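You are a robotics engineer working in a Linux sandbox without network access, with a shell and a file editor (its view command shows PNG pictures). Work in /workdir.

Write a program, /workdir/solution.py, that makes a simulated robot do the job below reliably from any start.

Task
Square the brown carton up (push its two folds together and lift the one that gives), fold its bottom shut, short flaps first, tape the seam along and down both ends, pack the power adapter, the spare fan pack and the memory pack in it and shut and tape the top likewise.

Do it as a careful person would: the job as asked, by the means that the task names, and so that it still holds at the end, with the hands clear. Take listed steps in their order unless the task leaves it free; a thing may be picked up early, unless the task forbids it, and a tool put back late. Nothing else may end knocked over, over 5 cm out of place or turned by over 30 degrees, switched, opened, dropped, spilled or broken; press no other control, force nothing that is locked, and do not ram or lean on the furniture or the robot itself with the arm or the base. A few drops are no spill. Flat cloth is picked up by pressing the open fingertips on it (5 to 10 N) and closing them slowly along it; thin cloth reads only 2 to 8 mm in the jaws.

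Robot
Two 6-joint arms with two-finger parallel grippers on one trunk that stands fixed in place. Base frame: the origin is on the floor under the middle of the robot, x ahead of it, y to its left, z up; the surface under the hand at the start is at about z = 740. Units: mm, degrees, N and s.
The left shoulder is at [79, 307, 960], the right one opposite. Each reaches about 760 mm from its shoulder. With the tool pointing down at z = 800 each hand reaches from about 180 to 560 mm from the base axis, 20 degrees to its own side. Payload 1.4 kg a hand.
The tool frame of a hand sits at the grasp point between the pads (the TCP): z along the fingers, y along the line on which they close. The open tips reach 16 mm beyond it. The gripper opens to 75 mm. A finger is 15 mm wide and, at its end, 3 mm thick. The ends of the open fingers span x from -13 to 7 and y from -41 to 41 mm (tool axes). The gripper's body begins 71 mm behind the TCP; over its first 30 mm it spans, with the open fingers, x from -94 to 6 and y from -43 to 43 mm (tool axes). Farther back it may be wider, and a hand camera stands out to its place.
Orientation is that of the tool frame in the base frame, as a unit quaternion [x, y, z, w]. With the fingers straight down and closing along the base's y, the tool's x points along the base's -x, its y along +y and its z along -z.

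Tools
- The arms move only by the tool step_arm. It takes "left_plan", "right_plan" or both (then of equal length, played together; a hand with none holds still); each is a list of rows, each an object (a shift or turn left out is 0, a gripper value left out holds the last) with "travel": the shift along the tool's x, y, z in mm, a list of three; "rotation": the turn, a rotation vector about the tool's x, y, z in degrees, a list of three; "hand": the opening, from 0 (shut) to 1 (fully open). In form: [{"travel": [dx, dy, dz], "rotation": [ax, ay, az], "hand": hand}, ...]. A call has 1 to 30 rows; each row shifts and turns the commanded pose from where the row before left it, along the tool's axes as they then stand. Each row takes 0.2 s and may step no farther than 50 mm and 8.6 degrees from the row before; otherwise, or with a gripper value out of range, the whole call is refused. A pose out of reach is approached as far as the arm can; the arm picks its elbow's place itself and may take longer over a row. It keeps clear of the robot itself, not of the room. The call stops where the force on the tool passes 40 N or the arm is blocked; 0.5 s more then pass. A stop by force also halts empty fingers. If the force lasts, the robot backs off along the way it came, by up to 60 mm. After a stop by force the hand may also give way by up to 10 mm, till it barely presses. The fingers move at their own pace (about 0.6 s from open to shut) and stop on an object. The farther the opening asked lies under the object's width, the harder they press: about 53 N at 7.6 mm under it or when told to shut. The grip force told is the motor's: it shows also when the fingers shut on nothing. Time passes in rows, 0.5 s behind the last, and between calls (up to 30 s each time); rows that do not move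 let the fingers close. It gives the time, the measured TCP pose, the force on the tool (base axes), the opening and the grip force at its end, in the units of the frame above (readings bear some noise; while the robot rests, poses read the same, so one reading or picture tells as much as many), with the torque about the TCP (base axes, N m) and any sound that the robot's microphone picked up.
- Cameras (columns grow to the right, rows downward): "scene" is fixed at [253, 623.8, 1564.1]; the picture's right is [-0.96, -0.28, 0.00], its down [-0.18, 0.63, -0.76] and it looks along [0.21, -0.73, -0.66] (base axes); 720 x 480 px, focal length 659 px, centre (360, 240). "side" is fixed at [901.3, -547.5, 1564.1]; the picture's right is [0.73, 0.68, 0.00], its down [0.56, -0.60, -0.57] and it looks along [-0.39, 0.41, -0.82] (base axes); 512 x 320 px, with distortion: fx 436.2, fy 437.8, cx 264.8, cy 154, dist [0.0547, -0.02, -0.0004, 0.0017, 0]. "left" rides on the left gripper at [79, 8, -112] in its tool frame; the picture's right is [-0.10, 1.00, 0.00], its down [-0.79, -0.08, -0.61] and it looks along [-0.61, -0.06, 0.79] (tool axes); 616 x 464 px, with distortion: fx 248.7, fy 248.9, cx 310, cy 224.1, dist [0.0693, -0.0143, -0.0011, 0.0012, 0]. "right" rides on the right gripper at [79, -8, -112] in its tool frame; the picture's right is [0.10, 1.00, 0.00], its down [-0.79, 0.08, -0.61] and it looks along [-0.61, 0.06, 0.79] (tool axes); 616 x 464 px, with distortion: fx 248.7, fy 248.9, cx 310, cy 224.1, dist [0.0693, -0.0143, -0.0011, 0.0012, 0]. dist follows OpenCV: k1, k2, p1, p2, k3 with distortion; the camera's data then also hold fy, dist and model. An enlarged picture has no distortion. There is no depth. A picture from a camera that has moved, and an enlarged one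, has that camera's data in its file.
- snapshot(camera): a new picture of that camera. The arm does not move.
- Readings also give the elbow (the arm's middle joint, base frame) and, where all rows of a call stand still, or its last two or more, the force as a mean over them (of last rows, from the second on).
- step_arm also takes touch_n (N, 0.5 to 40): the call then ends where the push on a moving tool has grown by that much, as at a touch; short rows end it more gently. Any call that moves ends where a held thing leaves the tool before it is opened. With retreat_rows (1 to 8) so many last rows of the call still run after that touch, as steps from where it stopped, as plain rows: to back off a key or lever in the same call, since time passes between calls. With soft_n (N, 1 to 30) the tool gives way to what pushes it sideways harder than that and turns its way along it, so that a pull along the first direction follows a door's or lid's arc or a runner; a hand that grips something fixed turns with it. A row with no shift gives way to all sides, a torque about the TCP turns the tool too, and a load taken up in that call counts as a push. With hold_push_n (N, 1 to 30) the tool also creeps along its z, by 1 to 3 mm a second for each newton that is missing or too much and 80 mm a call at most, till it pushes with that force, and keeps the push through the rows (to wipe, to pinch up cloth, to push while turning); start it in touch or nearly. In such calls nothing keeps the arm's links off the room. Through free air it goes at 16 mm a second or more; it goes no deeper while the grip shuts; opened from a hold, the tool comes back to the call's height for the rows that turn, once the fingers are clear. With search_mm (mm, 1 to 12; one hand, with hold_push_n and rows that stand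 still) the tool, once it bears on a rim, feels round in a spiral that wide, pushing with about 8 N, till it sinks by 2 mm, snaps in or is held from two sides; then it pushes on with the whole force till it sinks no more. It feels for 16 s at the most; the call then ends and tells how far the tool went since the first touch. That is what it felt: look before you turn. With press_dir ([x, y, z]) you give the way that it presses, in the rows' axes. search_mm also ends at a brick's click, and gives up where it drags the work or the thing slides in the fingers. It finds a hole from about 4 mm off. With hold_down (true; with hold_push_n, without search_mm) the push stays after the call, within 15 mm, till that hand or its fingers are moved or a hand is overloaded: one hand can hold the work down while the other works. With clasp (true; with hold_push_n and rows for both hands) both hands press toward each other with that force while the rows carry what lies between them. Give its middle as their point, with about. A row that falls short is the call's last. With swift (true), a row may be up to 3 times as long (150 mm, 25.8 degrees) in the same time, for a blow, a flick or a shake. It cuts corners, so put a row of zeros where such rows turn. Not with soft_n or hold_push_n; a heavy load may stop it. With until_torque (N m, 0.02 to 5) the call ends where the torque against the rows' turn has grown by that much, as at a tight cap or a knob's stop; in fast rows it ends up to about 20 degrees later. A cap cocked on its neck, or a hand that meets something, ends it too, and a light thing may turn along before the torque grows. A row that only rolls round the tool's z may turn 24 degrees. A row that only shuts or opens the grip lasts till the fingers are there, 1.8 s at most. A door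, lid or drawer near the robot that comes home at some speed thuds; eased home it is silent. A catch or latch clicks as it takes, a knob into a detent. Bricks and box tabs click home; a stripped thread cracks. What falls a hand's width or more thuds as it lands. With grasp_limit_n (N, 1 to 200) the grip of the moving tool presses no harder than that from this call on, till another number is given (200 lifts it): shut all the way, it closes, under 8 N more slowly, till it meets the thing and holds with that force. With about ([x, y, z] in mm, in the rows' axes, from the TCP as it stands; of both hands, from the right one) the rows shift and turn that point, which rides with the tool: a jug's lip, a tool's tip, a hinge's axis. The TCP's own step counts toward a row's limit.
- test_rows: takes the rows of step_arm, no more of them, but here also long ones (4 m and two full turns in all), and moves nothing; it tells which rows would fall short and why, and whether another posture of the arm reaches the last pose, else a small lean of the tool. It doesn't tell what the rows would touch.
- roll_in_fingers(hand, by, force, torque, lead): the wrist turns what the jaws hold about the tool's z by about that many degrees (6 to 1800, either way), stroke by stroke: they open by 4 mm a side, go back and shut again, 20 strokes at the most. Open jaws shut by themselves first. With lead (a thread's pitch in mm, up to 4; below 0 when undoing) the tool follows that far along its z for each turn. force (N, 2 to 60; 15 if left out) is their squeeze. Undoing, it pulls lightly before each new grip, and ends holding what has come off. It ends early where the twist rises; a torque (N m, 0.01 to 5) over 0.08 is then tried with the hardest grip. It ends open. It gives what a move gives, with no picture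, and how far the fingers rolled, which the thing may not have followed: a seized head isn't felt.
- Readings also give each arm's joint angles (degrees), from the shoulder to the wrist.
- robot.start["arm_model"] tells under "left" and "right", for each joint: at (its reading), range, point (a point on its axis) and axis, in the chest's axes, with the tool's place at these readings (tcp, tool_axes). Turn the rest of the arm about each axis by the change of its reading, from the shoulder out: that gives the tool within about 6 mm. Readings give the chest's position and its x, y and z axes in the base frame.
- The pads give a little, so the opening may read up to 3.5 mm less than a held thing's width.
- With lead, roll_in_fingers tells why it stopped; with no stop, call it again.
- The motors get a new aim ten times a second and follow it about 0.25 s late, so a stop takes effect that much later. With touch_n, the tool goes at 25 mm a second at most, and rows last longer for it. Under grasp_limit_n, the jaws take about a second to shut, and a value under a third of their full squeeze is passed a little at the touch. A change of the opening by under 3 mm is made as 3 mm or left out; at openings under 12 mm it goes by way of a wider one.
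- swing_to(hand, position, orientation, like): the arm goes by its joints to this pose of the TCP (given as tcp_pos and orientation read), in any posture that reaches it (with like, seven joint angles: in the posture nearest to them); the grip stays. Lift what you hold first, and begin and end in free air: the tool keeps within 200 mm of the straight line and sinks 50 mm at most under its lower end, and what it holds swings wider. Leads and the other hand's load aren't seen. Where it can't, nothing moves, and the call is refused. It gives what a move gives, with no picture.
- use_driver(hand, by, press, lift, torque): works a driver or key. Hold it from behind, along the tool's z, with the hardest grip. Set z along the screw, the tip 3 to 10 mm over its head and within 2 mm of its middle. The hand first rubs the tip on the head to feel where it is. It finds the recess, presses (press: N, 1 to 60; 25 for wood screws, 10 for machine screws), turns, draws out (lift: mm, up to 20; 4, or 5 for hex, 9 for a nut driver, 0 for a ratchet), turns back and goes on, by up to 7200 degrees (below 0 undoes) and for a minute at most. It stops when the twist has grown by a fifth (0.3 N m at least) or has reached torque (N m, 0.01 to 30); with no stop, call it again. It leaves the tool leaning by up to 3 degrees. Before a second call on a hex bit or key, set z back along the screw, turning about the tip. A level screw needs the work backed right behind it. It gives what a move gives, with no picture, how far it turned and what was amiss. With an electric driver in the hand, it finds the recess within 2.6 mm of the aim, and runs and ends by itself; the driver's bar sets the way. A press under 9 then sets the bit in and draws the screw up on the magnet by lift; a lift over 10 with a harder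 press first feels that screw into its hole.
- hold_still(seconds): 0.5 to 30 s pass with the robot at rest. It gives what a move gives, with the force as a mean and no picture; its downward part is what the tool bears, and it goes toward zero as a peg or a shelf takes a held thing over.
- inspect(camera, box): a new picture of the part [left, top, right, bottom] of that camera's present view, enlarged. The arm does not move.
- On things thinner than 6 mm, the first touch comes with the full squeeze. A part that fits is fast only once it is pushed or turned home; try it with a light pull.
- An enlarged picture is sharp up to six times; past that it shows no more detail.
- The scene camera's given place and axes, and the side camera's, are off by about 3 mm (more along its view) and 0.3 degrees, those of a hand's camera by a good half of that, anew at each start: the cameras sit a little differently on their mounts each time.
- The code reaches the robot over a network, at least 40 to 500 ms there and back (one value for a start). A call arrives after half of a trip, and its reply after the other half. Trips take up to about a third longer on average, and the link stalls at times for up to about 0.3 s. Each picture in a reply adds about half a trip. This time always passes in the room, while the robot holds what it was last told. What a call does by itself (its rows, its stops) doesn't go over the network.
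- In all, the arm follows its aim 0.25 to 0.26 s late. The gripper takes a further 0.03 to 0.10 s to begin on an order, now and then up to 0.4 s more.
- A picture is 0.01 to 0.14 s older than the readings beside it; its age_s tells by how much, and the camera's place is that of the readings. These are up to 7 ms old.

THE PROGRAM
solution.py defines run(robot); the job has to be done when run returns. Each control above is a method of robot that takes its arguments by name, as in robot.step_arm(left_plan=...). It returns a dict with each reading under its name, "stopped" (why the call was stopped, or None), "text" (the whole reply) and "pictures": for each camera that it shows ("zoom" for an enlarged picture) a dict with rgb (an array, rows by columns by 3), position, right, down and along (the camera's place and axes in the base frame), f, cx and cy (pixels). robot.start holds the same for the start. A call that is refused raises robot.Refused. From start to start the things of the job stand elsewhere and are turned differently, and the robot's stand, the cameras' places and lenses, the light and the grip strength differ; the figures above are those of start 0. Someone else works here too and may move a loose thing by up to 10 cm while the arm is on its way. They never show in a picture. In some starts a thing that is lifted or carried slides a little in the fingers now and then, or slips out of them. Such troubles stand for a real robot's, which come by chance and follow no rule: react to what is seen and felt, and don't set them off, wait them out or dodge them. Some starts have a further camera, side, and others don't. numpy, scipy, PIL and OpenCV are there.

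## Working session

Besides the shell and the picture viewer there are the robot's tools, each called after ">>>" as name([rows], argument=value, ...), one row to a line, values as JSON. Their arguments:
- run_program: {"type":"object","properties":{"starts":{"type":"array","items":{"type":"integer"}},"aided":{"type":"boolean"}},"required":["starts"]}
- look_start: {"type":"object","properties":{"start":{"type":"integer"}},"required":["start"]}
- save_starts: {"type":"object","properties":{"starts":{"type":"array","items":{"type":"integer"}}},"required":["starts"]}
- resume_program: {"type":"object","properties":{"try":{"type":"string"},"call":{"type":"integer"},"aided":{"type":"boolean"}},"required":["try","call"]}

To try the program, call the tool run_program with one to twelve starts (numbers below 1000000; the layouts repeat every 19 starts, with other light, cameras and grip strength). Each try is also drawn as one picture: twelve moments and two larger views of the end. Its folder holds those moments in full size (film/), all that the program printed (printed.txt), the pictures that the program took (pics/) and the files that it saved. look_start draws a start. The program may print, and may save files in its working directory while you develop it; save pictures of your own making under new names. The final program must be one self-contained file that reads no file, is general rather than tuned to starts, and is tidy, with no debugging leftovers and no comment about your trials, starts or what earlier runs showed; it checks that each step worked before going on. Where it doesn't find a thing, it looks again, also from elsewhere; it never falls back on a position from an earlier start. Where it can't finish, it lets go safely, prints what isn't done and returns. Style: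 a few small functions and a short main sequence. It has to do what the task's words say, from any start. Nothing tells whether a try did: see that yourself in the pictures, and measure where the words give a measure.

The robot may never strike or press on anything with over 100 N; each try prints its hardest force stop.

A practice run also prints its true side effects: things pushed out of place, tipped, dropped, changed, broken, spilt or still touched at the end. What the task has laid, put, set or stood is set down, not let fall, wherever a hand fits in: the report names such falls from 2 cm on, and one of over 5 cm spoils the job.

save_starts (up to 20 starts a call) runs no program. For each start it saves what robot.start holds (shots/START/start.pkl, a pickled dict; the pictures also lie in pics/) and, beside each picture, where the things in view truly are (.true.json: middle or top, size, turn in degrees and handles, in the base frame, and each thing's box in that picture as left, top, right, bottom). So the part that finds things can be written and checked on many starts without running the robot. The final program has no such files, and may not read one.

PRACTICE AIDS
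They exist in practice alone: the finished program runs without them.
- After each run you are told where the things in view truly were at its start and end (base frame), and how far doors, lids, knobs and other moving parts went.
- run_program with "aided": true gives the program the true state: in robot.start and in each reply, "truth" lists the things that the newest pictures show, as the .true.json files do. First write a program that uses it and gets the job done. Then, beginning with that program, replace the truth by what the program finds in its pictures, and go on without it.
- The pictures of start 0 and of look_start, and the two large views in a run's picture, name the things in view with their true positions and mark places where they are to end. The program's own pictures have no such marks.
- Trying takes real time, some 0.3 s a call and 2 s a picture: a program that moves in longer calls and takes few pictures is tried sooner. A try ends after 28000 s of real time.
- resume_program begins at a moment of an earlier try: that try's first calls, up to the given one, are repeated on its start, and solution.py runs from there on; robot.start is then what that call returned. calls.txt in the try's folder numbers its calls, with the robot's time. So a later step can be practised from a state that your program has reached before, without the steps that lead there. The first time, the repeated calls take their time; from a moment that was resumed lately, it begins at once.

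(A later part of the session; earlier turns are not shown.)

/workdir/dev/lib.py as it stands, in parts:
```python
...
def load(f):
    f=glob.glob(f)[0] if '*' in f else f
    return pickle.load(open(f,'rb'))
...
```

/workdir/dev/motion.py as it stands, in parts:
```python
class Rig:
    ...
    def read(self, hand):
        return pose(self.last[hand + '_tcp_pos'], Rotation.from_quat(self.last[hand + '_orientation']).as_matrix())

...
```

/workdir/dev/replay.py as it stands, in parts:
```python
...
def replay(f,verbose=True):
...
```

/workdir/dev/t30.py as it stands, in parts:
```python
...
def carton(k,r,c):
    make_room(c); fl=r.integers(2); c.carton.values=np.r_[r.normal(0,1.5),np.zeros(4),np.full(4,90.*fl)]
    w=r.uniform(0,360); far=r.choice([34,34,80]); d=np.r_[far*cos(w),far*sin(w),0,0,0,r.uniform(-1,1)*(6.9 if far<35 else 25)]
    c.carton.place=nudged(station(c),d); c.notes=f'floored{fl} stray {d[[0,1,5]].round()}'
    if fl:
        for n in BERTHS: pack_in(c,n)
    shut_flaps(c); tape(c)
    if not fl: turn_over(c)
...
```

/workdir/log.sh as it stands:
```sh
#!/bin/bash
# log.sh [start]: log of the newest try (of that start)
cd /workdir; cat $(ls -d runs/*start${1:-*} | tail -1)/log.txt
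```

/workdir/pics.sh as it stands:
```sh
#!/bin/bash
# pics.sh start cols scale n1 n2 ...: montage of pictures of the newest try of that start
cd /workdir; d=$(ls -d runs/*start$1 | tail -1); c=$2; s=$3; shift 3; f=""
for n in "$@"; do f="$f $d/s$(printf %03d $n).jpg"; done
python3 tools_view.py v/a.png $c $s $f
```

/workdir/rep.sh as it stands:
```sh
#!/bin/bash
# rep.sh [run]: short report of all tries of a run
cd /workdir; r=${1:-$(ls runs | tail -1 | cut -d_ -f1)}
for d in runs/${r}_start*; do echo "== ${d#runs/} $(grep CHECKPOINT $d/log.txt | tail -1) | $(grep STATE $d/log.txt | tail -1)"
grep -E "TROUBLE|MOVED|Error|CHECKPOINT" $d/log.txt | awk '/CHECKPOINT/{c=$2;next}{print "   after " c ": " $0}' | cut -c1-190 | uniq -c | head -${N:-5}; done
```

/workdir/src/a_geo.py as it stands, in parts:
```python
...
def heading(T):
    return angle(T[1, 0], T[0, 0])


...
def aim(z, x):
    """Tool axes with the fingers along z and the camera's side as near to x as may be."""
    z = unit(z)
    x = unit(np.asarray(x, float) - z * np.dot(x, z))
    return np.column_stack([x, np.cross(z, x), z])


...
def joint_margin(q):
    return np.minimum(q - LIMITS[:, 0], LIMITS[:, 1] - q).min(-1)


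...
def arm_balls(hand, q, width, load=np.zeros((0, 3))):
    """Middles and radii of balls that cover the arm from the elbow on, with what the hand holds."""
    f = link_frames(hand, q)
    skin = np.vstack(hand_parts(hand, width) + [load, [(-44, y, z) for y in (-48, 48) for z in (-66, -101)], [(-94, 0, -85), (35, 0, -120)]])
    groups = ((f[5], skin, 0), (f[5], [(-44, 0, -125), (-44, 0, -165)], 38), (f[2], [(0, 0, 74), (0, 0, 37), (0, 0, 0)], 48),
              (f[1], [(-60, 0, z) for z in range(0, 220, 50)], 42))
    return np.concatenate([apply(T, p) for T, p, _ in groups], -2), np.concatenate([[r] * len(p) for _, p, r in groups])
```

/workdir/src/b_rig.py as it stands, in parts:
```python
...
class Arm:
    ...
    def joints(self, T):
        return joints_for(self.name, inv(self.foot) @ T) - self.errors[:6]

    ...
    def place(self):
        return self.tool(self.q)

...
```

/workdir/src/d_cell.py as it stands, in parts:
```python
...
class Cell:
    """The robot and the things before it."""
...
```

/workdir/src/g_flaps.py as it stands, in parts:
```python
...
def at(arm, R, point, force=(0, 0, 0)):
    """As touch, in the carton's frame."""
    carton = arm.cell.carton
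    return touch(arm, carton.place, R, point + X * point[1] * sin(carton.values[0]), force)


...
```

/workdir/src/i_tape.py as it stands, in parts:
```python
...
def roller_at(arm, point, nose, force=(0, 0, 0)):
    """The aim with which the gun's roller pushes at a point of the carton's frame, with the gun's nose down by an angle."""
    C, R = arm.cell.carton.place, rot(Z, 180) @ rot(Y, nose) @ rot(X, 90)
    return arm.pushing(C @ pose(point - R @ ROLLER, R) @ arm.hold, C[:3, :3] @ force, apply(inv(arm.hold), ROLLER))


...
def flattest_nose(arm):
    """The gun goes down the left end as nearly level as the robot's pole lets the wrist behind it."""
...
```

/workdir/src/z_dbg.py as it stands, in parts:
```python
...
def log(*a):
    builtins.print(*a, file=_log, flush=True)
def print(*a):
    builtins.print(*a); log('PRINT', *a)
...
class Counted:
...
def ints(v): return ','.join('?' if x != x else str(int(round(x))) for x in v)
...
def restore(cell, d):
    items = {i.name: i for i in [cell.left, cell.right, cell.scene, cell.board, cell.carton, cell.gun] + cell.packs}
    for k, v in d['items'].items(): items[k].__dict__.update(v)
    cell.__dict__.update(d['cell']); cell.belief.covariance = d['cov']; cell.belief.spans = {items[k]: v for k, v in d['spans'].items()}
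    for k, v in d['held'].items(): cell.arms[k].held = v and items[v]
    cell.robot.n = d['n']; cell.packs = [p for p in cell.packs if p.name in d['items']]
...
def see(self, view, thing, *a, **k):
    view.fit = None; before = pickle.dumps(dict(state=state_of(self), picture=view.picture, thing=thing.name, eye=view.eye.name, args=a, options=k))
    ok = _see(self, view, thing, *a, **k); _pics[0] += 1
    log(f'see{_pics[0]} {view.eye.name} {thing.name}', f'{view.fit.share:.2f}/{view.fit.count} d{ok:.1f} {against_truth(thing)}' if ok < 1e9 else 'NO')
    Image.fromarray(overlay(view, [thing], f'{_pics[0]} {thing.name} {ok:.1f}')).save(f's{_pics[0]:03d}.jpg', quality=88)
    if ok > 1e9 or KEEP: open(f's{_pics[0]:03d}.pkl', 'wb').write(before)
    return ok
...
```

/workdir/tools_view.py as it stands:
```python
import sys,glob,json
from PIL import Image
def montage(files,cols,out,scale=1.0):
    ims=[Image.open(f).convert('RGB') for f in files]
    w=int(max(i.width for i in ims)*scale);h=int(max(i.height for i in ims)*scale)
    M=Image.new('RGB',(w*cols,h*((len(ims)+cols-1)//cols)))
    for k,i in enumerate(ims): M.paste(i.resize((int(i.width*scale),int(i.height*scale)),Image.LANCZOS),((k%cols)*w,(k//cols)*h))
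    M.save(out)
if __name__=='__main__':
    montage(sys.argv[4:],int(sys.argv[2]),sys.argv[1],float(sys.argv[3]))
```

```bash
cd /workdir; N=8 ./rep.sh
```

```text
== 091_start47 CHECKPOINT end 561 t 1360.1 | STATE err -1,-1,1,0 T -2,?,90,90,? E -3,90,90,85,90
      1    after turned: MOVED power adapter 609,50,763 -> 635,-10,763 in go call 328 330
      1    after turned: MOVED power adapter 635,-10,763 -> 652,-41,763 in go call 330 333
      1    after turned: TROUBLE the power adapter lies where it cannot be gripped < best_hold approach take park pack_in
== 091_start73 CHECKPOINT end 590 t 1284.7 | STATE err 2,1,0,0 T -2,?,90,90,90 E -2,90,90,85,89
      7    after shut: TROUBLE a move was stopped: out of reach < roll lay_tape tape
== 091_start74 CHECKPOINT end 460 t 1082.6 | STATE err 2,-2,0,0 T 0,94,90,90,90 E 0,90,90,86,87
== 091_start75 CHECKPOINT end 539 t 1250.0 | STATE err -4,0,-1,-1 T 0,93,90,90,90 E -1,90,90,87,90
      1    after shut: TROUBLE the tape gun slipped out of the right hand < lose_hold go approach hold_long_flaps tape
      1    after pack1: TROUBLE the fan pack slipped out of the left hand < lose_hold go approach stow pack_in
== 091_start76 CHECKPOINT end 520 t 1119.8 | STATE err 0,-1,0,0 T -1,?,?,90,? E -1,90,90,84,85
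== 091_start77 CHECKPOINT end 485 t 1113.5 | STATE err 0,-2,0,0 T -1,95,90,90,90 E -2,90,90,86,88
      1    after turned: TROUBLE the power adapter slipped out of the left hand < lose_hold go approach stow pack_in
```

View /workdir/runs/091_start75/film.png

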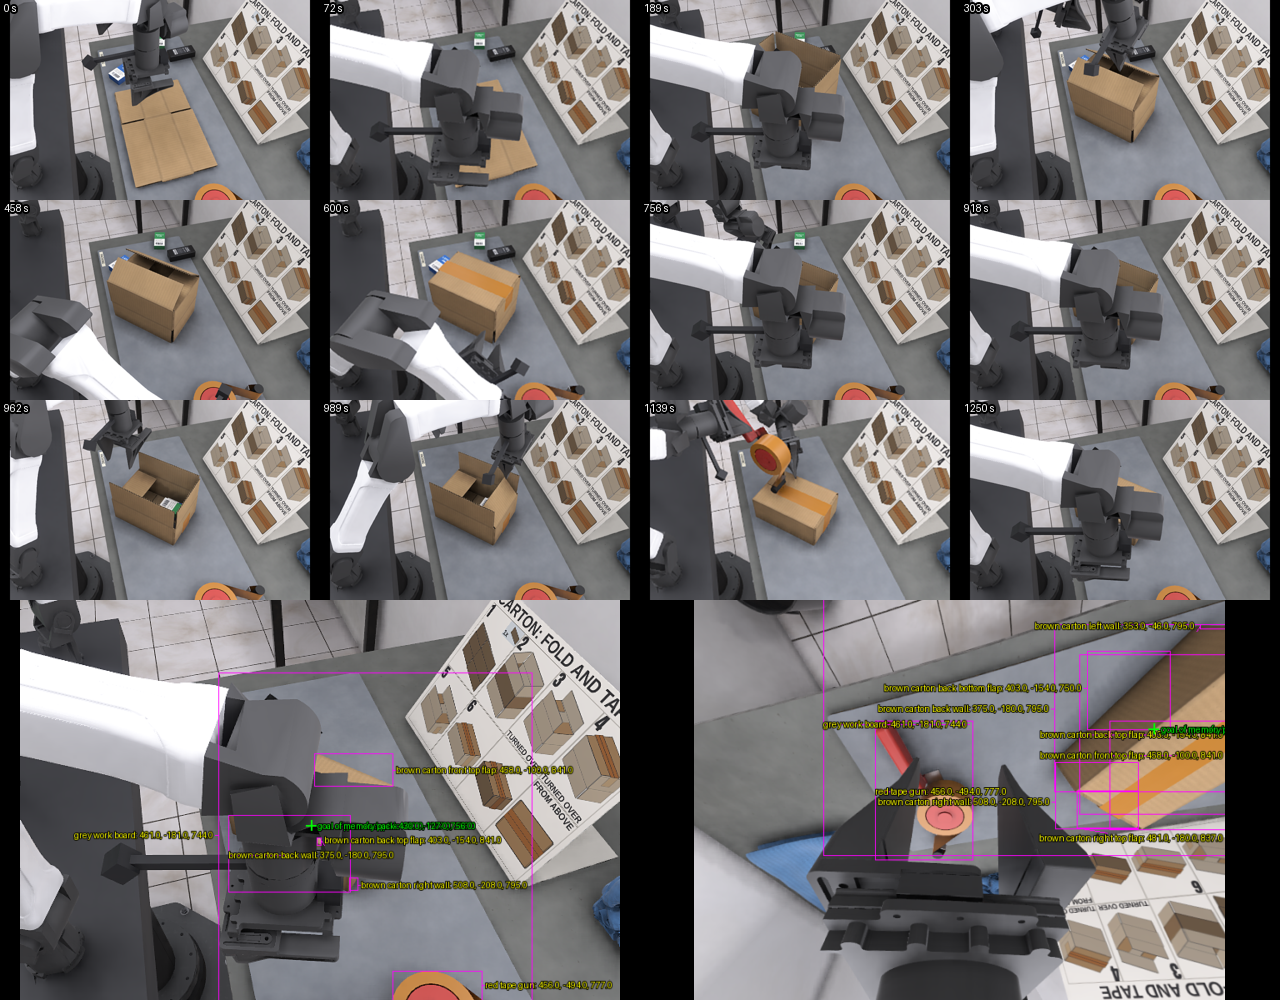

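```bash
cd /workdir && ./log.sh 73 | sed -n '/CHECKPOINT shut /,/CHECKPOINT taped /p' | cut -c1-230 | head -90
```

```text
CHECKPOINT shut 208 t 424.3
see76 right tape gun 0.83/145 d1.1 err 1,1,0 -0.0
see77 scene tape gun NO
see78 right tape gun 0.78/87 d2.7 err 4,1,0 -0.5
[215] r -386,282,-65 F-2,-1,0 w55 | 479,-86,869 y130 t0 3,?,89,?,?
[216] r -386,282,-103 F-1,0,1 w55 | 479,-86,869 y130 t0 3,?,89,?,?
[217] r -385,281,-103 F0,1,1 w22 | 479,-86,869 y130 t0 3,?,89,?,?
[218] r -520,138,-76 F-2,0,-5 w22 | 479,-86,869 y130 t0 3,?,89,?,?
[219] r -448,107,-69 F6,1,-4 w22 | 
[220] r -450,108,-82 F-1,1,-4 w22 | 
[221] r -406,298,-101 F-6,-2,1 w22 | 
[222] r -400,300,-106 F-1,0,1 w55 | 
[223] r -399,300,-52 F-1,0,-1 w55 | 
see79 right tape gun 0.81/99 d1.8 err 3,3,0 0.8
see80 scene tape gun NO
see81 right tape gun 1.00/151 d0.8 err 0,0,0 0.3
[230] r -405,302,-66 F5,1,0 w55 | 
[231] r -406,301,-101 F3,1,1 w55 | 
[232] r -405,301,-106 F-1,0,0 w22 | 
[233] r -446,109,-76 F3,1,-4 w22 | 
[234] r -446,110,-32 F-4,-1,-5 w22 | 
see82 scene carton 1.00/48 d3.8 err 2,4,-1,0 T 3,94,89,53,49 E 3,90,85,54,50
see83 left carton 0.90/117 d2.1 err 2,4,0,0 T 3,94,89,53,49 E 3,90,85,54,50
see84 right carton NO
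see85 right tape gun 0.92/82 d6.4 err 4,5,5 -3.1
HOLD tape gun 2,-1,2 1,0,-1
[242] l 71,-4,71 F-1,0,4 w72 | 479,-86,869 y130 t0 3,94,89,62,62
[243] l 70,-4,58 F1,0,6 w42 | 479,-86,869 y131 t0 3,94,90,81,81
[244] l 69,-2,47 F6,0,15 w42 | 480,-86,869 y130 t0 2,94,90,90,90
[245] r -152,-10,-13 F-2,-2,-4 w22 | 480,-86,869 y130 t0 2,94,90,90,90
[246] r -138,-5,-13 F-3,-2,-3 w22 | 481,-86,869 y130 t0 2,94,90,90,90
[247] r -119,1,-15 F-5,1,-4 w22 | 481,-86,869 y130 t0 2,94,90,90,90
      [248] heard: rip
[248] r -117,2,13 F-6,1,-5 w22 | 481,-87,869 y130 t0 2,94,90,90,90
      [249] heard: rip
[249] r -117,-1,43 F-4,2,-7 w22 | 481,-87,869 y130 t0 2,94,90,90,90
[250] r -126,-9,59 F1,0,-4 w22 | 480,-87,869 y130 t0 2,94,90,90,90
[251] r -125,-9,75 F-1,0,-3 w22 | 481,-87,869 y130 t0 2,94,90,90,90
[252] r -105,-5,73 F-1,-2,-2 w22 | 481,-88,869 y130 t0 2,94,90,90,90
      [253] heard: rip
[253] r -96,2,60 F0,2,1 w22 | 481,-88,869 y130 t0 2,94,90,90,90
      [254] heard: rip
[254] r -73,2,59 F-2,-1,6 w22 | 482,-88,869 y130 t0 2,94,90,90,90
      [255] heard: rip
[255] r -50,-1,58 F-1,-1,6 w22 | 482,-88,869 y130 t0 2,94,90,90,90
[256] l 105,-21,81 F-1,0,-1 w42 | 482,-88,869 y130 t0 2,94,90,90,90
[257] l 76,-89,95 F1,3,-1 | 482,-88,869 y130 t0 2,94,90,90,90
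[258] l 55,-60,52 F0,0,5 | 482,-88,869 y130 t0 2,94,90,90,90
[259] l 45,-59,50 F0,0,9 | 482,-88,869 y130 t0 2,94,90,90,90
      [260] heard: rip
[260] r -12,-5,58 F-1,0,5 w22 | 482,-88,869 y130 t0 2,94,90,90,90
      [261] heard: rip
[261] r 16,-3,58 F-1,0,4 w22 | 482,-88,869 y130 t0 2,94,90,90,90
      [262] heard: rip, rip
[262] r 48,0,58 F-1,0,3 w22 | 482,-88,869 y130 t0 2,94,90,90,90
      [263] heard: rip
[263] r 76,-1,58 F-1,0,4 w22 | 482,-88,869 y130 t0 2,94,90,90,90
      [264] heard: rip, rip
[264] r 108,-4,58 F-1,0,3 w22 | 482,-88,869 y130 t0 2,94,90,90,90
[265] r 130,-2,49 F0,0,-3 w22 | 483,-88,869 y130 t0 2,94,90,90,90
      [266] right hand out of reach, approached as far as the arm can: row 8 (row 8: the arm would meet the other arm; short by 4.0 mm and 1.0 degrees)
TROUBLE a move was stopped: out of reach < roll lay_tape tape
[266] r 139,2,45 F-3,2,-6 w22 | 483,-88,869 y130 t0 2,94,90,90,90
      [267] right hand out of reach, approached as far as the arm can: row 1 (row 1: the arm would meet the other arm; short by 5.0 mm and 2.0 degrees)
TROUBLE a move was stopped: out of reach < roll lay_tape tape
[267] r 138,2,46 F-2,0,-4 w22 | 483,-88,869 y130 t0 2,94,90,90,90
      [268] right hand out of reach, approached as far as the arm can: row 1 (row 1: the arm would meet the other arm; short by 6.0 mm and 2.0 degrees)
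TROUBLE a move was stopped: out of reach < roll lay_tape tape
[268] r 138,2,46 F-1,1,-5 w22 | 483,-88,869 y130 t0 2,94,90,90,90
      [269] right hand out of reach, approached as far as the arm can: row 1 (row 1: the arm would meet the other arm; short by 5.0 mm and 2.0 degrees)
TROUBLE a move was stopped: out of reach < roll lay_tape tape
[269] r 138,2,46 F-1,1,-4 w22 | 483,-88,869 y130 t0 2,94,90,90,90
      [270] right hand out of reach, approached as far as the arm can: row 1 (row 1: the arm would meet the other arm; short by 5.0 mm and 1.0 degrees)
TROUBLE a move was stopped: out of reach < roll lay_tape tape
[270] r 138,2,46 F-2,0,-4 w22 | 483,-88,869 y130 t0 2,94,90,90,90
[271] r 124,-6,-12 F1,2,-4 w22 | 482,-88,869 y130 t0 2,94,90,90,90
      [272] heard: snap
[272] r 129,-17,-3 F5,0,-3 w22 | 482,-88,869 y130 t0 2,94,90,90,90
[273] r 162,2,-14 F0,-1,-4 w22 | 482,-88,869 y130 t0 2,94,90,90,90
[274] l 67,-108,103 F3,3,0 | 482,-88,869 y130 t0 2,94,90,90,90
[276] r 174,-6,118 F-1,2,-7 w22 | 482,-88,869 y130 t0 2,94,90,90,90
[279] r -448,105,-69 F2,2,-3 w22 | 
[280] r -447,104,-86 F3,0,-4 w22 | 
[281] r -407,299,-105 F0,-1,2 w22 | 
[282] r -403,299,-110 F0,1,-1 w52 | 
[283] r -401,299,-56 F5,1,-1 w52 | 
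see86 right carton 0.97/154 d3.2 err -1,6,0,0 T 2,94,90,90,90 E 2,90,90,87,90
TAPE right 21,17,43,71,68,67
see87 left carton 0.87/107 d3.1 err 1,2,0,0 T 2,94,90,90,90 E 2,90,90,88,89
TAPE left 53,44,40,4,7,1
```

```bash
cd /workdir && ./log.sh 73 | sed -n '/CHECKPOINT shut /,/CHECKPOINT taped /p' | cut -c1-230 | tail -n +90; ./pics.sh 73 2 1 86 87 88 89; grep -c "meet the other" runs/0[6-9]*/log.txt | grep -v ":0"
```

```text
TAPE left 53,44,40,4,7,1
see88 left carton 0.95/103 d3.3 err 2,4,0,0 T 2,94,90,90,90 E 2,90,90,88,89
TAPE left 88,76,70,4,2,4
see89 left carton 0.88/122 d2.3 err 2,1,0,0 T 2,94,90,90,90 E 2,90,90,88,89
TAPE left 63,55,50,4,3,1
see90 right tape gun 1.00/128 d1.3 err 1,1,0 0.4
see91 scene tape gun NO
see92 right tape gun 0.99/150 d0.8 err 1,1,0 0.0
[300] r -404,291,-68 F-1,0,1 w55 | 
[301] r -403,292,-108 F5,0,0 w55 | 
[302] r -403,291,-109 F-1,0,2 w22 | 
[303] r -440,100,-81 F0,0,-4 w22 | 
[304] r -437,99,-38 F-7,0,-5 w22 | 
see93 scene carton 0.95/41 d4.5 err 3,4,0,0 T 2,94,?,90,90 E 2,90,90,88,89
see94 left carton 0.92/117 d2.2 err 2,3,0,0 T 2,94,?,90,90 E 2,90,90,88,89
see95 right carton NO
see96 right tape gun 0.99/92 d6.6 err 6,6,3 8.9
HOLD tape gun -2,-1,2 0,-2,-1
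[312] l 85,-4,50 F0,1,3 w72 | 482,-88,869 y130 t0 2,94,?,90,90
[313] l 82,-10,49 F2,0,10 w42 | 480,-90,869 y130 t0 2,94,?,90,90
[314] l 82,-9,48 F6,1,16 w42 | 481,-90,869 y130 t0 2,94,?,90,90
[315] r -154,-14,-18 F-3,-2,-3 w22 | 481,-90,869 y130 t0 2,94,?,90,90
[316] r -138,-9,-16 F-1,0,-4 w22 | 481,-90,869 y130 t0 2,94,?,90,90
[317] r -119,-4,-17 F-5,-1,-4 w22 | 482,-91,869 y130 t0 2,94,?,90,90
      [318] heard: rip
[318] r -118,-3,12 F-7,0,-6 w22 | 482,-91,869 y130 t0 2,94,?,90,90
      [319] heard: rip
[319] r -118,-5,42 F-7,-1,-3 w22 | 482,-91,869 y130 t0 2,94,?,90,90
[320] r -125,-11,53 F1,1,-4 w22 | 482,-91,869 y130 t0 2,94,?,90,90
[321] r -125,-13,71 F0,0,-5 w22 | 482,-91,869 y130 t0 2,94,?,90,90
[322] r -105,-7,71 F0,-1,-4 w22 | 483,-91,869 y130 t0 2,94,?,90,90
      [323] heard: rip
[323] r -95,-1,60 F-2,-1,4 w22 | 483,-92,869 y130 t0 2,94,?,90,90
      [324] heard: rip
[324] r -72,-3,58 F-2,-2,5 w22 | 484,-92,869 y130 t0 2,94,?,90,90
      [325] heard: rip
[325] r -48,-5,58 F-2,0,3 w22 | 484,-92,869 y130 t0 2,94,?,90,90
[326] l 102,-23,85 F0,0,0 w42 | 484,-92,869 y130 t0 2,94,?,90,90
[327] l 77,-95,97 F3,3,-1 | 484,-92,869 y130 t0 2,94,?,90,90
      [328] heard: rip
[328] l 56,-63,51 F3,2,4 | 484,-92,869 y130 t0 2,94,?,90,90
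[329] l 47,-63,50 F0,1,9 | 484,-92,869 y130 t0 2,94,?,90,90
      [330] heard: rip
[330] r -11,-7,58 F-1,-1,4 w22 | 484,-92,869 y130 t0 2,94,?,90,90
      [331] heard: rip, rip
[331] r 18,-7,58 F-2,-1,5 w22 | 484,-92,869 y130 t0 2,94,?,90,90
      [332] heard: rip
[332] r 51,-3,58 F0,2,4 w22 | 484,-92,869 y130 t0 2,94,?,90,90
      [333] heard: rip
[333] r 78,-3,58 F-2,1,4 w22 | 484,-92,869 y130 t0 2,94,?,90,90
      [334] heard: rip, rip
[334] r 109,-6,58 F1,-1,5 w22 | 484,-92,869 y130 t0 2,94,?,90,90
[335] r 131,1,36 F-1,1,-4 w22 | 484,-92,869 y130 t0 2,94,?,90,90
[336] r 139,-3,46 F-1,0,-4 w22 | 484,-92,869 y130 t0 2,94,?,90,90
      [337] right hand out of reach, approached as far as the arm can: row 1 (row 1: the arm would meet the other arm; short by 4.0 mm and 1.0 degrees)
TROUBLE a move was stopped: out of reach < roll lay_tape tape
[337] r 140,-3,46 F-1,0,-4 w22 | 484,-92,869 y130 t0 2,94,?,90,90
      [338] right hand out of reach, approached as far as the arm can: row 1 (row 1: the arm would meet the other arm; short by 6.0 mm and 2.0 degrees)
TROUBLE a move was stopped: out of reach < roll lay_tape tape
[338] r 140,-3,47 F0,0,-4 w22 | 484,-92,869 y130 t0 2,94,?,90,90
      [339] heard: rip
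[339] r 124,-2,14 F3,0,-2 w22 | 484,-92,869 y130 t0 2,94,?,90,90
[340] r 123,-4,-15 F3,-1,-3 w22 | 484,-91,869 y131 t0 2,94,?,90,90
[341] r 122,-6,-18 F4,-1,-4 w22 | 484,-91,869 y131 t0 2,94,?,90,90
      [342] heard: snap
[342] r 127,-21,-3 F6,0,-2 w22 | 484,-91,869 y131 t0 2,94,?,90,90
[343] r 166,-2,-13 F0,0,-5 w22 | 485,-91,869 y131 t0 2,94,?,90,90
[344] l 66,-114,102 F3,4,0 | 485,-91,869 y131 t0 2,94,?,90,90
[346] r 174,-11,117 F-1,2,-6 w22 | 485,-91,869 y131 t0 2,94,?,90,90
[349] r -443,102,-74 F3,1,-4 w22 | 
[350] r -445,102,-86 F-2,0,-3 w22 | 
[351] r -404,290,-107 F4,2,2 w22 | 
[352] r -401,292,-111 F0,1,0 w52 | 
[353] r -398,292,-61 F1,0,-1 w52 | 
see97 right carton 0.97/152 d3.1 err -1,6,0,0 T 2,94,90,90,90 E 1,90,90,87,90
TAPE right 20,19,36,72,71,68
see98 left carton 0.93/104 d3.3 err 2,0,0,0 T 2,94,90,90,90 E 2,90,90,87,89
TAPE left 63,53,48,42,40,38
STATE err 2,0,0,0 T 2,94,90,90,90 E 2,90,90,87,89
CHECKPOINT taped 359 t 760.7
runs/071_start9/log.txt:5
runs/072_start3/log.txt:1
runs/075_start2/log.txt:26
runs/089_start47/log.txt:1
runs/090_start74/log.txt:23
runs/091_start73/log.txt:7
```

View /workdir/v/a.png

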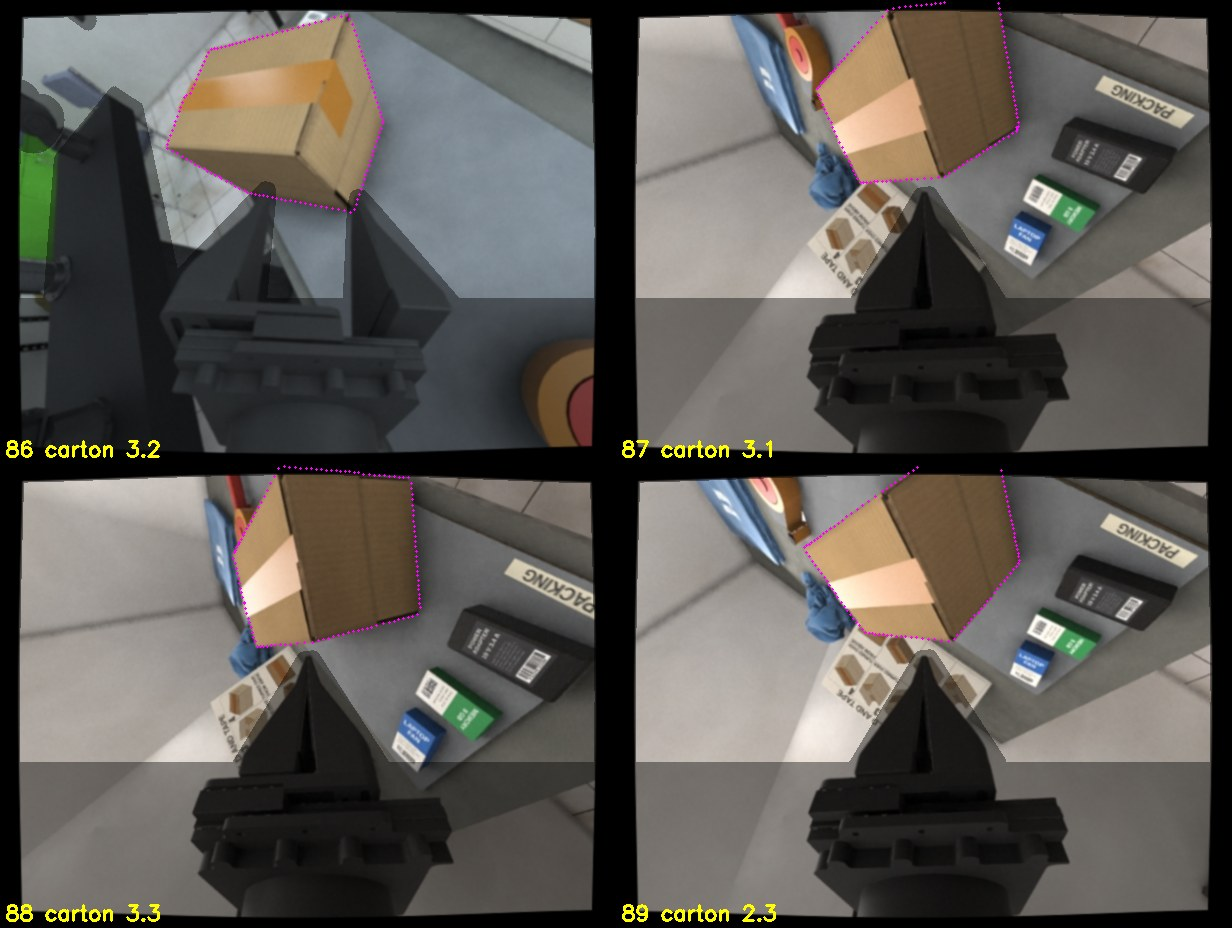

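```bash
cd /workdir && cat dev/t9.py | head -60; cat dev/replay.py | head -30; sed -n 264,272p runs/091_start73/calls.txt | cut -c1-200
```

```text
exec(open('/workdir/dev/fake.py').read())
log=lambda *a:0; ints=lambda v:''; tape_shows=lambda a:0; lies_inside=lambda p:True
import traceback,sys
Arm.pushing=lambda s,T,f,p=None:T
_take=take
def take(arm,thing,ch,width,thickness,force,*m):
    arm.cell.robot.thick=thickness
    try: _take(arm,thing,ch,width,thickness,force,*m)
    finally: pass
_sa=Ideal.step_arm
def sa(s,**k):
    r=_sa(s,**k)
    for h in SIDE:
        if 'grasp_limit_n' in k and k.get(h+'_plan') and s.w[h]==0: s.w[h]=getattr(s,'thick',3); s.thick=3
    return s.reply()
Ideal.step_arm=sa
_parking=parking
_park=park
def park(p):
    T=_parking(p.cell.left,p); a='L'
    if T is None: T=_parking(p.cell.right,p); a='R'
    print(a,' ',p.name[:3],'way' if in_the_way(p,p.place)>0 else 'reach',*p.place[:2,3].round().astype(int),round(heading(p.place)),'->',*(['NONE'] if T is None else [*T[:2,3].round().astype(int),round(heading(T))]),end=';'); return _park(p)
for s in (map(int,sys.argv[1:]) if sys.argv[1:] else range(19)):
    c=ideal_cell(s); t0=time.time()
    try:
        survey(c); make_room(c); rest(c.left)
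        print(' |',end='')
        c.carton.place=station(c); c.carton.place[2,3]=UPRIGHT; c.carton.values=np.r_[0,np.zeros(4),np.full(4,90.)]
        pack_all(c); print(' OK',s)
    except Trouble as e: print(s,e,[(f.name,f.lineno) for f in traceback.extract_tb(e.__traceback__)[1:5]])
"""replay.py RUN n1 n2 ...: redo logged looks offline"""
import sys,os
exec(open('/workdir/dev/lib.py').read())
os.chdir('/tmp'); _ov=overlay
src=open('/workdir/src/z_dbg.py').read(); exec(src[:src.index('_see, _update')]); print=builtins.print
def replay(f,verbose=True):
    d=load(f); st=d['state']; c=Cell(Counted(type('R',(),dict(start=st['cell']['last'],Refused=None)))); restore(c,st)
    t={i.name:i for i in [c.board,c.carton,c.gun]+c.packs}[d['thing']]; eye=c.scene if d['eye']=='scene' else c.arms[d['eye']]
    v=c.prepared(eye,d['picture']); fits=[]; F=Belief.fit
    def fit(self,view,thing,place,values):
        r=F(self,view,thing,place,values); fits.append((r,(place,values))); return r
    Belief.fit=fit; r=c.see(v,t,*d['args'],**d['options']); Belief.fit=F
    if verbose: print(f[-8:-4],t.name,[(round(a.share,2),a.count) for a,_ in fits],round(r,1),against_truth(t))
    if r>1e9 and fits:
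        a,p=max(fits,key=lambda p:p[0].share*p[0].count); t.place,t.values=p; t.correct(a.change)
    return c,v,t,r
if __name__=='__main__':
    ims=[]
    for n in sys.argv[2:]:
        c,v,t,r=replay(glob.glob(f'/workdir/runs/{sys.argv[1]}*/s{int(n):03d}.pkl')[0])
        ims+=[overlay(v,[t],n),np.uint8(255*t.colours(v)[0]*(0.5+0.5*v.free))[...,None].repeat(3,2)]
    sheet(ims,4 if len(ims)>2 else 2,0.75 if len(ims)>2 else 1.2)
264 542.1 s step_arm
265 544.1 s step_arm
266 546.4 s step_arm
267 547.1 s step_arm
268 547.9 s step_arm
269 548.7 s step_arm
270 549.5 s step_arm
271 553.3 s step_arm
272 556.5 s step_arm
```

```bash
cd /workdir && cat > dev/t32.py <<'EOF'
import sys; sys.argv=['x']
exec(open('/workdir/dev/replay.py').read().split("if __name__")[0])
def cell_of(f):
    d=load(f); st=d['state']; c=Cell(Counted(type('R',(),dict(start=st['cell']['last'],Refused=None)))); restore(c,st); return c
def names(arm):
    n=['finger']*26+['body']*8+['cam']*8+['body']*4+['body','stalk']
    return n+['wrist5']*2+['wrist4']*3+['fore']*5
def near(c,TL,TR,show=3):
    a,ra=arm_balls('left',c.left.joints(TL),0); b,rb=arm_balls('right',c.right.joints(TR),22)
    D=cdist(a,b)-ra[:,None]-rb; n=names(0); out={}
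    for k in np.argsort(D,axis=None)[:400]:
        i,j=np.unravel_index(k,D.shape); out.setdefault((n[i],n[j]),D[i,j])
    return ' '.join(f'{l}/{r}:{d:.0f}' for (l,r),d in list(out.items())[:show])
if __name__=='__main__':
  for f in sorted(glob.glob('/workdir/runs/091*')+glob.glob('/workdir/runs/090*')+glob.glob('/workdir/runs/089*')):
    import re
    L=open(f+'/log.txt').read()
    for m in list(re.finditer(r'see(\d+) right tape gun[^\n]*\nHOLD tape gun',L)):
        c=cell_of(f'{f}/s{int(m[1]):03d}.pkl'); R=aim((-0.62,0.67,-0.41),-Z); TL=at(c.left,R,(47,-59,50)); fl=flattest_nose(c.right)
        print(f[-11:],int(c.carton.floored),ints(c.carton.place[:2,3]),round(heading(c.carton.place)),'flat',fl,'|',near(c,TL,roller_at(c.right,(138,2,46),36)),'|',near(c,TL,roller_at(c.right,(133,0,30),fl)), 'MEET' if 'meet the other' in L[m.end():m.end()+4000] else '')
EOF
python3 dev/t32.py
```

```text
089_start47 0 485,-70 133 flat 24 | fore/body:56 fore/finger:71 fore/wrist5:106 | fore/body:94 fore/finger:114 wrist4/finger:141 
089_start57 0 438,-105 134 flat 24 | fore/finger:96 fore/body:106 wrist4/finger:126 | fore/finger:127 fore/body:133 wrist4/finger:147 
089_start57 1 443,-106 134 flat 24 | fore/finger:109 wrist4/finger:127 fore/body:127 | fore/finger:144 wrist4/finger:148 fore/body:166 
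089_start58 0 427,-116 133 flat 24 | fore/finger:84 fore/body:91 wrist4/finger:95 | fore/finger:114 wrist4/finger:119 fore/body:120 
089_start58 1 425,-118 132 flat 24 | fore/finger:91 wrist4/finger:95 fore/body:110 | wrist4/finger:119 fore/finger:123 fore/body:152 
089_start58 1 423,-119 128 flat 24 | fore/finger:91 fore/body:96 wrist4/finger:98 | wrist4/finger:124 fore/finger:125 fore/body:145 
089_start61 0 439,-119 134 flat 24 | fore/finger:88 fore/body:95 wrist4/finger:108 | fore/finger:118 fore/body:127 wrist4/finger:129 
089_start61 1 423,-118 133 flat 24 | fore/finger:101 wrist4/finger:107 fore/body:123 | wrist4/finger:128 fore/finger:130 body/finger:165 
089_start62 0 432,-110 133 flat 24 | fore/finger:92 fore/body:99 wrist4/finger:113 | fore/finger:123 fore/body:128 wrist4/finger:135 
089_start62 1 431,-121 134 flat 24 | fore/finger:106 wrist4/finger:113 fore/body:126 | wrist4/finger:134 fore/finger:135 fore/body:166 
089_start69 0 427,-112 133 flat 24 | fore/finger:76 wrist4/finger:79 fore/body:81 | wrist4/finger:104 fore/finger:105 fore/body:115 
089_start69 1 430,-123 132 flat 24 | wrist4/finger:76 fore/finger:81 fore/body:98 | wrist4/finger:101 fore/finger:112 body/finger:131 
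090_start71 0 440,-103 131 flat 24 | fore/body:86 fore/finger:88 wrist4/finger:123 | fore/body:119 fore/finger:121 wrist4/finger:145 
090_start71 0 443,-107 131 flat 24 | fore/body:86 fore/finger:87 wrist4/finger:123 | fore/body:117 fore/finger:120 wrist4/finger:145 
090_start71 1 446,-107 132 flat 24 | fore/finger:104 fore/body:120 wrist4/finger:121 | fore/finger:139 wrist4/finger:143 fore/body:162 
090_start72 0 426,-117 133 flat 24 | fore/finger:95 fore/body:96 wrist4/finger:112 | fore/finger:125 fore/body:127 wrist4/finger:134 
090_start72 1 425,-120 133 flat 24 | fore/finger:107 wrist4/finger:112 fore/body:121 | wrist4/finger:134 fore/finger:136 body/finger:162 
090_start73 0 482,-85 131 flat 24 | fore/body:52 fore/finger:65 fore/wrist5:101 | fore/body:88 fore/finger:111 fore/wrist5:138 
090_start73 0 482,-85 131 flat 24 | fore/body:52 fore/finger:65 fore/wrist5:101 | fore/body:87 fore/finger:110 fore/wrist5:137 
090_start74 0 426,-117 133 flat 24 | fore/finger:99 fore/body:102 wrist4/finger:120 | fore/finger:129 fore/body:133 wrist4/finger:141 
090_start74 1 432,-109 126 flat 24 | fore/body:106 fore/finger:110 wrist4/finger:131 | fore/finger:147 fore/body:155 wrist4/finger:155 
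090_start74 1 427,-114 129 flat 24 | fore/finger:112 fore/body:115 wrist4/finger:125 | fore/finger:146 wrist4/finger:149 fore/body:162 
090_start74 1 429,-118 129 flat 24 | fore/finger:111 fore/body:115 wrist4/finger:125 | fore/finger:146 wrist4/finger:149 fore/body:163 
090_start74 1 431,-120 128 flat 24 | fore/finger:110 fore/body:112 wrist4/finger:126 | fore/finger:146 wrist4/finger:150 fore/body:160 
090_start74 1 423,-72 115 flat 24 | fore/body:50 fore/finger:72 fore/wrist5:100 | fore/body:114 fore/finger:137 fore/wrist5:150 MEET
090_start74 1 421,-120 121 flat 24 | fore/body:82 fore/finger:103 fore/wrist5:135 | fore/body:138 fore/finger:143 wrist4/finger:162 
090_start74 1 423,-121 127 flat 24 | fore/body:109 fore/finger:109 wrist4/finger:126 | fore/finger:146 wrist4/finger:151 fore/body:157 
090_start74 1 426,-118 128 flat 24 | fore/finger:110 fore/body:111 wrist4/finger:126 | fore/finger:146 wrist4/finger:150 fore/body:158 
090_start74 1 426,-118 129 flat 24 | fore/finger:110 fore/body:112 wrist4/finger:125 | fore/finger:145 wrist4/finger:149 fore/body:160 
090_start74 1 420,-82 111 flat 24 | fore/body:29 fore/finger:52 fore/wrist5:76 | fore/body:98 fore/finger:121 fore/wrist4:129 MEET
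090_start75 0 437,-129 135 flat 24 | fore/finger:95 fore/body:110 wrist4/finger:114 | fore/finger:123 fore/body:132 wrist4/finger:134 
091_start47 0 486,-73 133 flat 24 | fore/body:63 fore/finger:77 fore/wrist5:112 | fore/body:99 fore/finger:115 wrist4/finger:139 
091_start47 1 488,-84 133 flat 24 | fore/body:90 fore/finger:95 wrist4/finger:111 | fore/finger:132 wrist4/finger:136 fore/body:138 
091_start73 0 481,-83 130 flat 24 | fore/body:49 fore/finger:62 fore/wrist5:98 | fore/body:86 fore/finger:109 fore/wrist5:136 MEET
091_start73 0 484,-84 130 flat 24 | fore/body:46 fore/finger:59 fore/wrist5:95 | fore/body:81 fore/finger:104 fore/wrist5:131 MEET
091_start73 1 493,-80 132 flat 24 | fore/body:87 fore/finger:93 wrist4/finger:118 | fore/finger:131 fore/body:136 wrist4/finger:143 
091_start74 0 423,-113 133 flat 24 | fore/finger:98 fore/body:101 wrist4/finger:119 | fore/finger:130 fore/body:133 wrist4/finger:141 
091_start74 1 427,-114 133 flat 24 | fore/finger:113 wrist4/finger:121 fore/body:126 | wrist4/finger:143 fore/finger:143 body/finger:170 
091_start75 0 426,-118 133 flat 24 | fore/finger:94 fore/body:105 wrist4/finger:116 | fore/finger:124 fore/body:132 wrist4/finger:137 
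091_start75 1 428,-124 134 flat 24 | fore/finger:108 wrist4/finger:116 fore/body:127 | fore/finger:136 wrist4/finger:137 fore/body:167 
091_start76 0 452,-133 137 flat 24 | fore/finger:101 fore/body:126 wrist4/finger:127 | fore/finger:129 fore/body:145 wrist4/finger:145 
091_start76 1 437,-110 133 flat 24 | fore/finger:111 fore/body:128 wrist4/finger:129 | fore/finger:145 wrist4/finger:150 fore/body:167 
091_start77 0 425,-113 132 flat 24 | fore/finger:83 fore/body:87 wrist4/finger:97 | fore/finger:115 fore/body:118 wrist4/finger:121 
091_start77 1 429,-118 133 flat 24 | fore/finger:92 wrist4/finger:96 fore/body:113 | wrist4/finger:119 fore/finger:123 fore/body:153 
```

```bash
cd /workdir && cat > dev/t33.py <<'EOF'
exec(open('/workdir/dev/t32.py').read().split("if __name__=='__main__':\n  for f")[0])
import re
def gap(c,TL,TR):
    a,ra=arm_balls('left',c.left.joints(TL),0); b,rb=arm_balls('right',c.right.joints(TR),22)
    D=cdist(a[-5:],b[26:48])-ra[-5:,None]-rb[26:48]; return D.min()
for f,k in (('091_start73',1),('090_start74',4),('090_start74',9),('091_start47',0),('091_start77',0)):
    f='/workdir/runs/'+f; L=open(f+'/log.txt').read(); m=list(re.finditer(r'see(\d+) right tape gun[^\n]*\nHOLD tape gun',L))[k]
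    c=cell_of(f'{f}/s{int(m[1]):03d}.pkl'); low=-3 if c.carton.floored else -18
    print(f[-11:],ints(c.carton.place[:2,3]),round(heading(c.carton.place)))
    for d,p in (((-0.62,0.67,-0.41),(50,-57,50)),((-0.45,0.8,-0.41),(50,-57,50)),((-0.3,0.85,-0.45),(50,-57,50)),((-0.5,0.65,-0.58),(50,-57,50)),((-0.62,0.67,-0.41),(25,-57,50))):
        TL=at(c.left,aim(d,-Z),p)
        print('  ',d,p,'jm %.0f'%joint_margin(c.left.joints(TL)),ints([gap(c,TL,roller_at(c.right,(x,0,z),n)) for x,z,n in ((65,58,53.5),(95,58,50.5),(108,58,46),(125,50,46),(136,44,40),(136,44,30),(133,30,24),(123,low-3,42),(123,low-3,60),(160,low,58))]))
EOF
python3 dev/t33.py
```

```text
091_start73 484,-84 130
   (-0.62, 0.67, -0.41) (50, -57, 50) jm 25 76,59,60,61,50,53,82,77,83,79
   (-0.45, 0.8, -0.41) (50, -57, 50) jm 12 83,59,51,51,59,54,68,65,70,59
   (-0.3, 0.85, -0.45) (50, -57, 50) jm 15 79,55,47,48,53,49,67,64,71,58
   (-0.5, 0.65, -0.58) (50, -57, 50) jm 23 61,46,38,39,35,37,63,63,68,57
   (-0.62, 0.67, -0.41) (25, -57, 50) jm 25 67,53,48,49,41,45,73,68,73,68
090_start74 431,-120 128
   (-0.62, 0.67, -0.41) (50, -57, 50) jm 25 111,111,98,95,101,128,159,121,122,108
   (-0.45, 0.8, -0.41) (50, -57, 50) jm 20 114,109,99,95,98,122,152,122,127,112
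   (-0.3, 0.85, -0.45) (50, -57, 50) jm 15 103,98,90,86,88,113,142,110,116,101
   (-0.5, 0.65, -0.58) (50, -57, 50) jm 33 106,99,88,87,97,125,160,121,112,103
   (-0.62, 0.67, -0.41) (25, -57, 50) jm 25 107,103,92,91,99,127,159,119,114,104
090_start74 426,-118 129
   (-0.62, 0.67, -0.41) (50, -57, 50) jm 25 112,113,100,97,102,128,159,121,123,109
   (-0.45, 0.8, -0.41) (50, -57, 50) jm 20 117,112,102,98,101,125,155,125,129,115
   (-0.3, 0.85, -0.45) (50, -57, 50) jm 16 107,102,92,88,91,116,146,114,119,105
   (-0.5, 0.65, -0.58) (50, -57, 50) jm 34 108,101,90,89,99,126,160,122,113,104
   (-0.62, 0.67, -0.41) (25, -57, 50) jm 26 108,105,94,92,100,127,159,120,116,105
091_start47 486,-73 133
   (-0.62, 0.67, -0.41) (50, -57, 50) jm 26 86,73,74,74,61,71,100,90,96,87
   (-0.45, 0.8, -0.41) (50, -57, 50) jm 12 90,68,62,64,63,62,79,75,83,73
   (-0.3, 0.85, -0.45) (50, -57, 50) jm 17 92,70,65,67,63,64,83,81,88,78
   (-0.5, 0.65, -0.58) (50, -57, 50) jm 31 74,63,62,62,49,56,85,80,88,78
   (-0.62, 0.67, -0.41) (25, -57, 50) jm 26 80,66,69,68,55,62,91,83,90,82
091_start77 425,-113 132
   (-0.62, 0.67, -0.41) (50, -57, 50) jm 30 103,93,95,97,85,93,118,104,109,106
   (-0.45, 0.8, -0.41) (50, -57, 50) jm 23 110,101,101,101,91,98,123,116,120,113
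   (-0.3, 0.85, -0.45) (50, -57, 50) jm 13 111,98,98,101,94,101,119,108,112,109
   (-0.5, 0.65, -0.58) (50, -57, 50) jm 37 93,88,91,86,78,94,121,105,108,96
   (-0.62, 0.67, -0.41) (25, -57, 50) jm 31 98,90,91,91,81,94,119,102,106,99
```

```bash
cd /workdir && python3 - <<'EOF'
s=open('dev/t33.py').read()
s=s.replace("(((-0.62,0.67,-0.41),(50,-57,50)),((-0.45,0.8,-0.41),(50,-57,50)),((-0.3,0.85,-0.45),(50,-57,50)),((-0.5,0.65,-0.58),(50,-57,50)),((-0.62,0.67,-0.41),(25,-57,50)))",
"(((-0.62,0.67,-0.41),(50,-57,50)),((-0.62,0.67,-0.41),(70,-57,50)),((-0.62,0.72,-0.3),(50,-57,50)),((-0.62,0.72,-0.3),(65,-57,50)),((-0.55,0.78,-0.3),(65,-57,50)),((-0.7,0.65,-0.3),(65,-57,50)))")
s=s.replace("('090_start74',4),('090_start74',9),","('090_start74',5),('090_start74',10),").replace("(136,44,30)","(136,44,33)")
open('dev/t33.py','w').write(s)
EOF
python3 dev/t33.py
```

```text
091_start73 484,-84 130
   (-0.62, 0.67, -0.41) (50, -57, 50) jm 25 76,59,60,61,50,48,82,77,83,79
   (-0.62, 0.67, -0.41) (70, -57, 50) jm 24 81,65,64,68,56,56,90,85,88,84
   (-0.62, 0.72, -0.3) (50, -57, 50) jm 17 82,66,62,63,54,52,84,80,86,81
   (-0.62, 0.72, -0.3) (65, -57, 50) jm 17 87,69,68,68,59,57,88,85,91,85
   (-0.55, 0.78, -0.3) (65, -57, 50) jm 15 88,67,60,60,58,54,80,83,88,76
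   (-0.7, 0.65, -0.3) (65, -57, 50) jm 21 84,67,63,65,57,57,88,80,84,82
090_start74 423,-72 115
   (-0.62, 0.67, -0.41) (50, -57, 50) jm 19 52,49,31,26,37,63,116,68,73,50
   (-0.62, 0.67, -0.41) (70, -57, 50) jm 17 63,58,40,35,43,68,120,77,83,61
   (-0.62, 0.72, -0.3) (50, -57, 50) jm 15 50,47,31,26,36,62,114,65,73,48
   (-0.62, 0.72, -0.3) (65, -57, 50) jm 14 58,54,37,32,40,65,117,73,80,57
   (-0.55, 0.78, -0.3) (65, -57, 50) jm 14 65,59,45,39,45,68,118,77,86,63
   (-0.7, 0.65, -0.3) (65, -57, 50) jm 14 68,64,47,42,49,72,124,81,88,66
090_start74 420,-82 111
   (-0.62, 0.67, -0.41) (50, -57, 50) jm 13 31,27,12,3,14,45,100,48,55,31
   (-0.62, 0.67, -0.41) (70, -57, 50) jm 13 41,33,18,10,20,50,107,60,62,38
   (-0.62, 0.72, -0.3) (50, -57, 50) jm 14 45,40,24,17,26,54,109,60,67,42
   (-0.62, 0.72, -0.3) (65, -57, 50) jm 14 51,47,31,24,29,55,110,63,70,48
   (-0.55, 0.78, -0.3) (65, -57, 50) jm 14 42,35,21,13,20,48,103,57,65,42
   (-0.7, 0.65, -0.3) (65, -57, 50) jm 15 50,42,28,20,26,52,107,63,69,47
091_start47 486,-73 133
   (-0.62, 0.67, -0.41) (50, -57, 50) jm 26 86,73,74,74,61,66,100,90,96,87
   (-0.62, 0.67, -0.41) (70, -57, 50) jm 25 91,79,78,80,65,69,102,93,100,93
   (-0.62, 0.72, -0.3) (50, -57, 50) jm 18 94,78,79,81,69,69,101,94,100,95
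   (-0.62, 0.72, -0.3) (65, -57, 50) jm 18 98,82,81,84,71,74,104,97,102,99
   (-0.55, 0.78, -0.3) (65, -57, 50) jm 15 98,85,81,81,70,69,99,98,105,100
   (-0.7, 0.65, -0.3) (65, -57, 50) jm 22 94,79,77,78,66,67,97,88,95,91
091_start77 425,-113 132
   (-0.62, 0.67, -0.41) (50, -57, 50) jm 30 103,93,95,97,85,88,118,104,109,106
   (-0.62, 0.67, -0.41) (70, -57, 50) jm 30 108,95,95,99,90,90,118,107,109,108
   (-0.62, 0.72, -0.3) (50, -57, 50) jm 23 111,100,98,100,91,93,119,108,112,112
   (-0.62, 0.72, -0.3) (65, -57, 50) jm 23 114,102,100,101,93,93,119,110,114,111
   (-0.55, 0.78, -0.3) (65, -57, 50) jm 19 118,105,105,107,97,100,126,117,120,119
   (-0.7, 0.65, -0.3) (65, -57, 50) jm 28 112,95,91,93,90,87,108,102,104,101
```

```bash
cd /workdir && python3 - <<'EOF'
s=open('dev/t33.py').read()
s=s[:s.index("    for d,p in")]+'''    TL=at(c.left,aim((-0.62,0.7,-0.35),-Z),(62,-57,50))
    for x,z in ((108,58),(125,55),(134,44),(132,30),(122,30),(122,10)):
        print('  ',x,z,ints([gap(c,TL,roller_at(c.right,(x,0,z),n)) for n in (60,52,46,40,34,28,24)]))
'''
s=s.replace("('090_start74',10),","").replace(",('091_start77',0)","")
open('dev/t34.py','w').write(s)
EOF
python3 dev/t34.py
```

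```text
091_start73 484,-84 130
   108 58 74,63,66,68,60,60,67
   125 55 66,60,63,61,53,58,68
   134 44 63,61,69,58,54,64,76
   132 30 66,68,69,62,63,74,87
   122 30 70,69,74,64,66,75,87
   122 10 75,79,76,70,75,90,103
090_start74 423,-72 115
   108 58 43,53,39,35,47,69,87
   125 55 40,45,32,35,52,77,96
   134 44 45,41,34,42,63,90,109
   132 30 55,47,43,52,73,100,119
   122 30 57,53,46,52,71,96,115
   122 10 72,62,59,68,87,113,132
091_start47 486,-73 133
   108 58 86,75,79,76,69,74,82
   125 55 77,72,79,69,67,75,85
   134 44 75,75,76,68,70,82,93
   132 30 79,81,79,72,76,90,103
   122 30 84,83,84,75,77,88,101
   122 10 90,94,87,82,87,101,115
```

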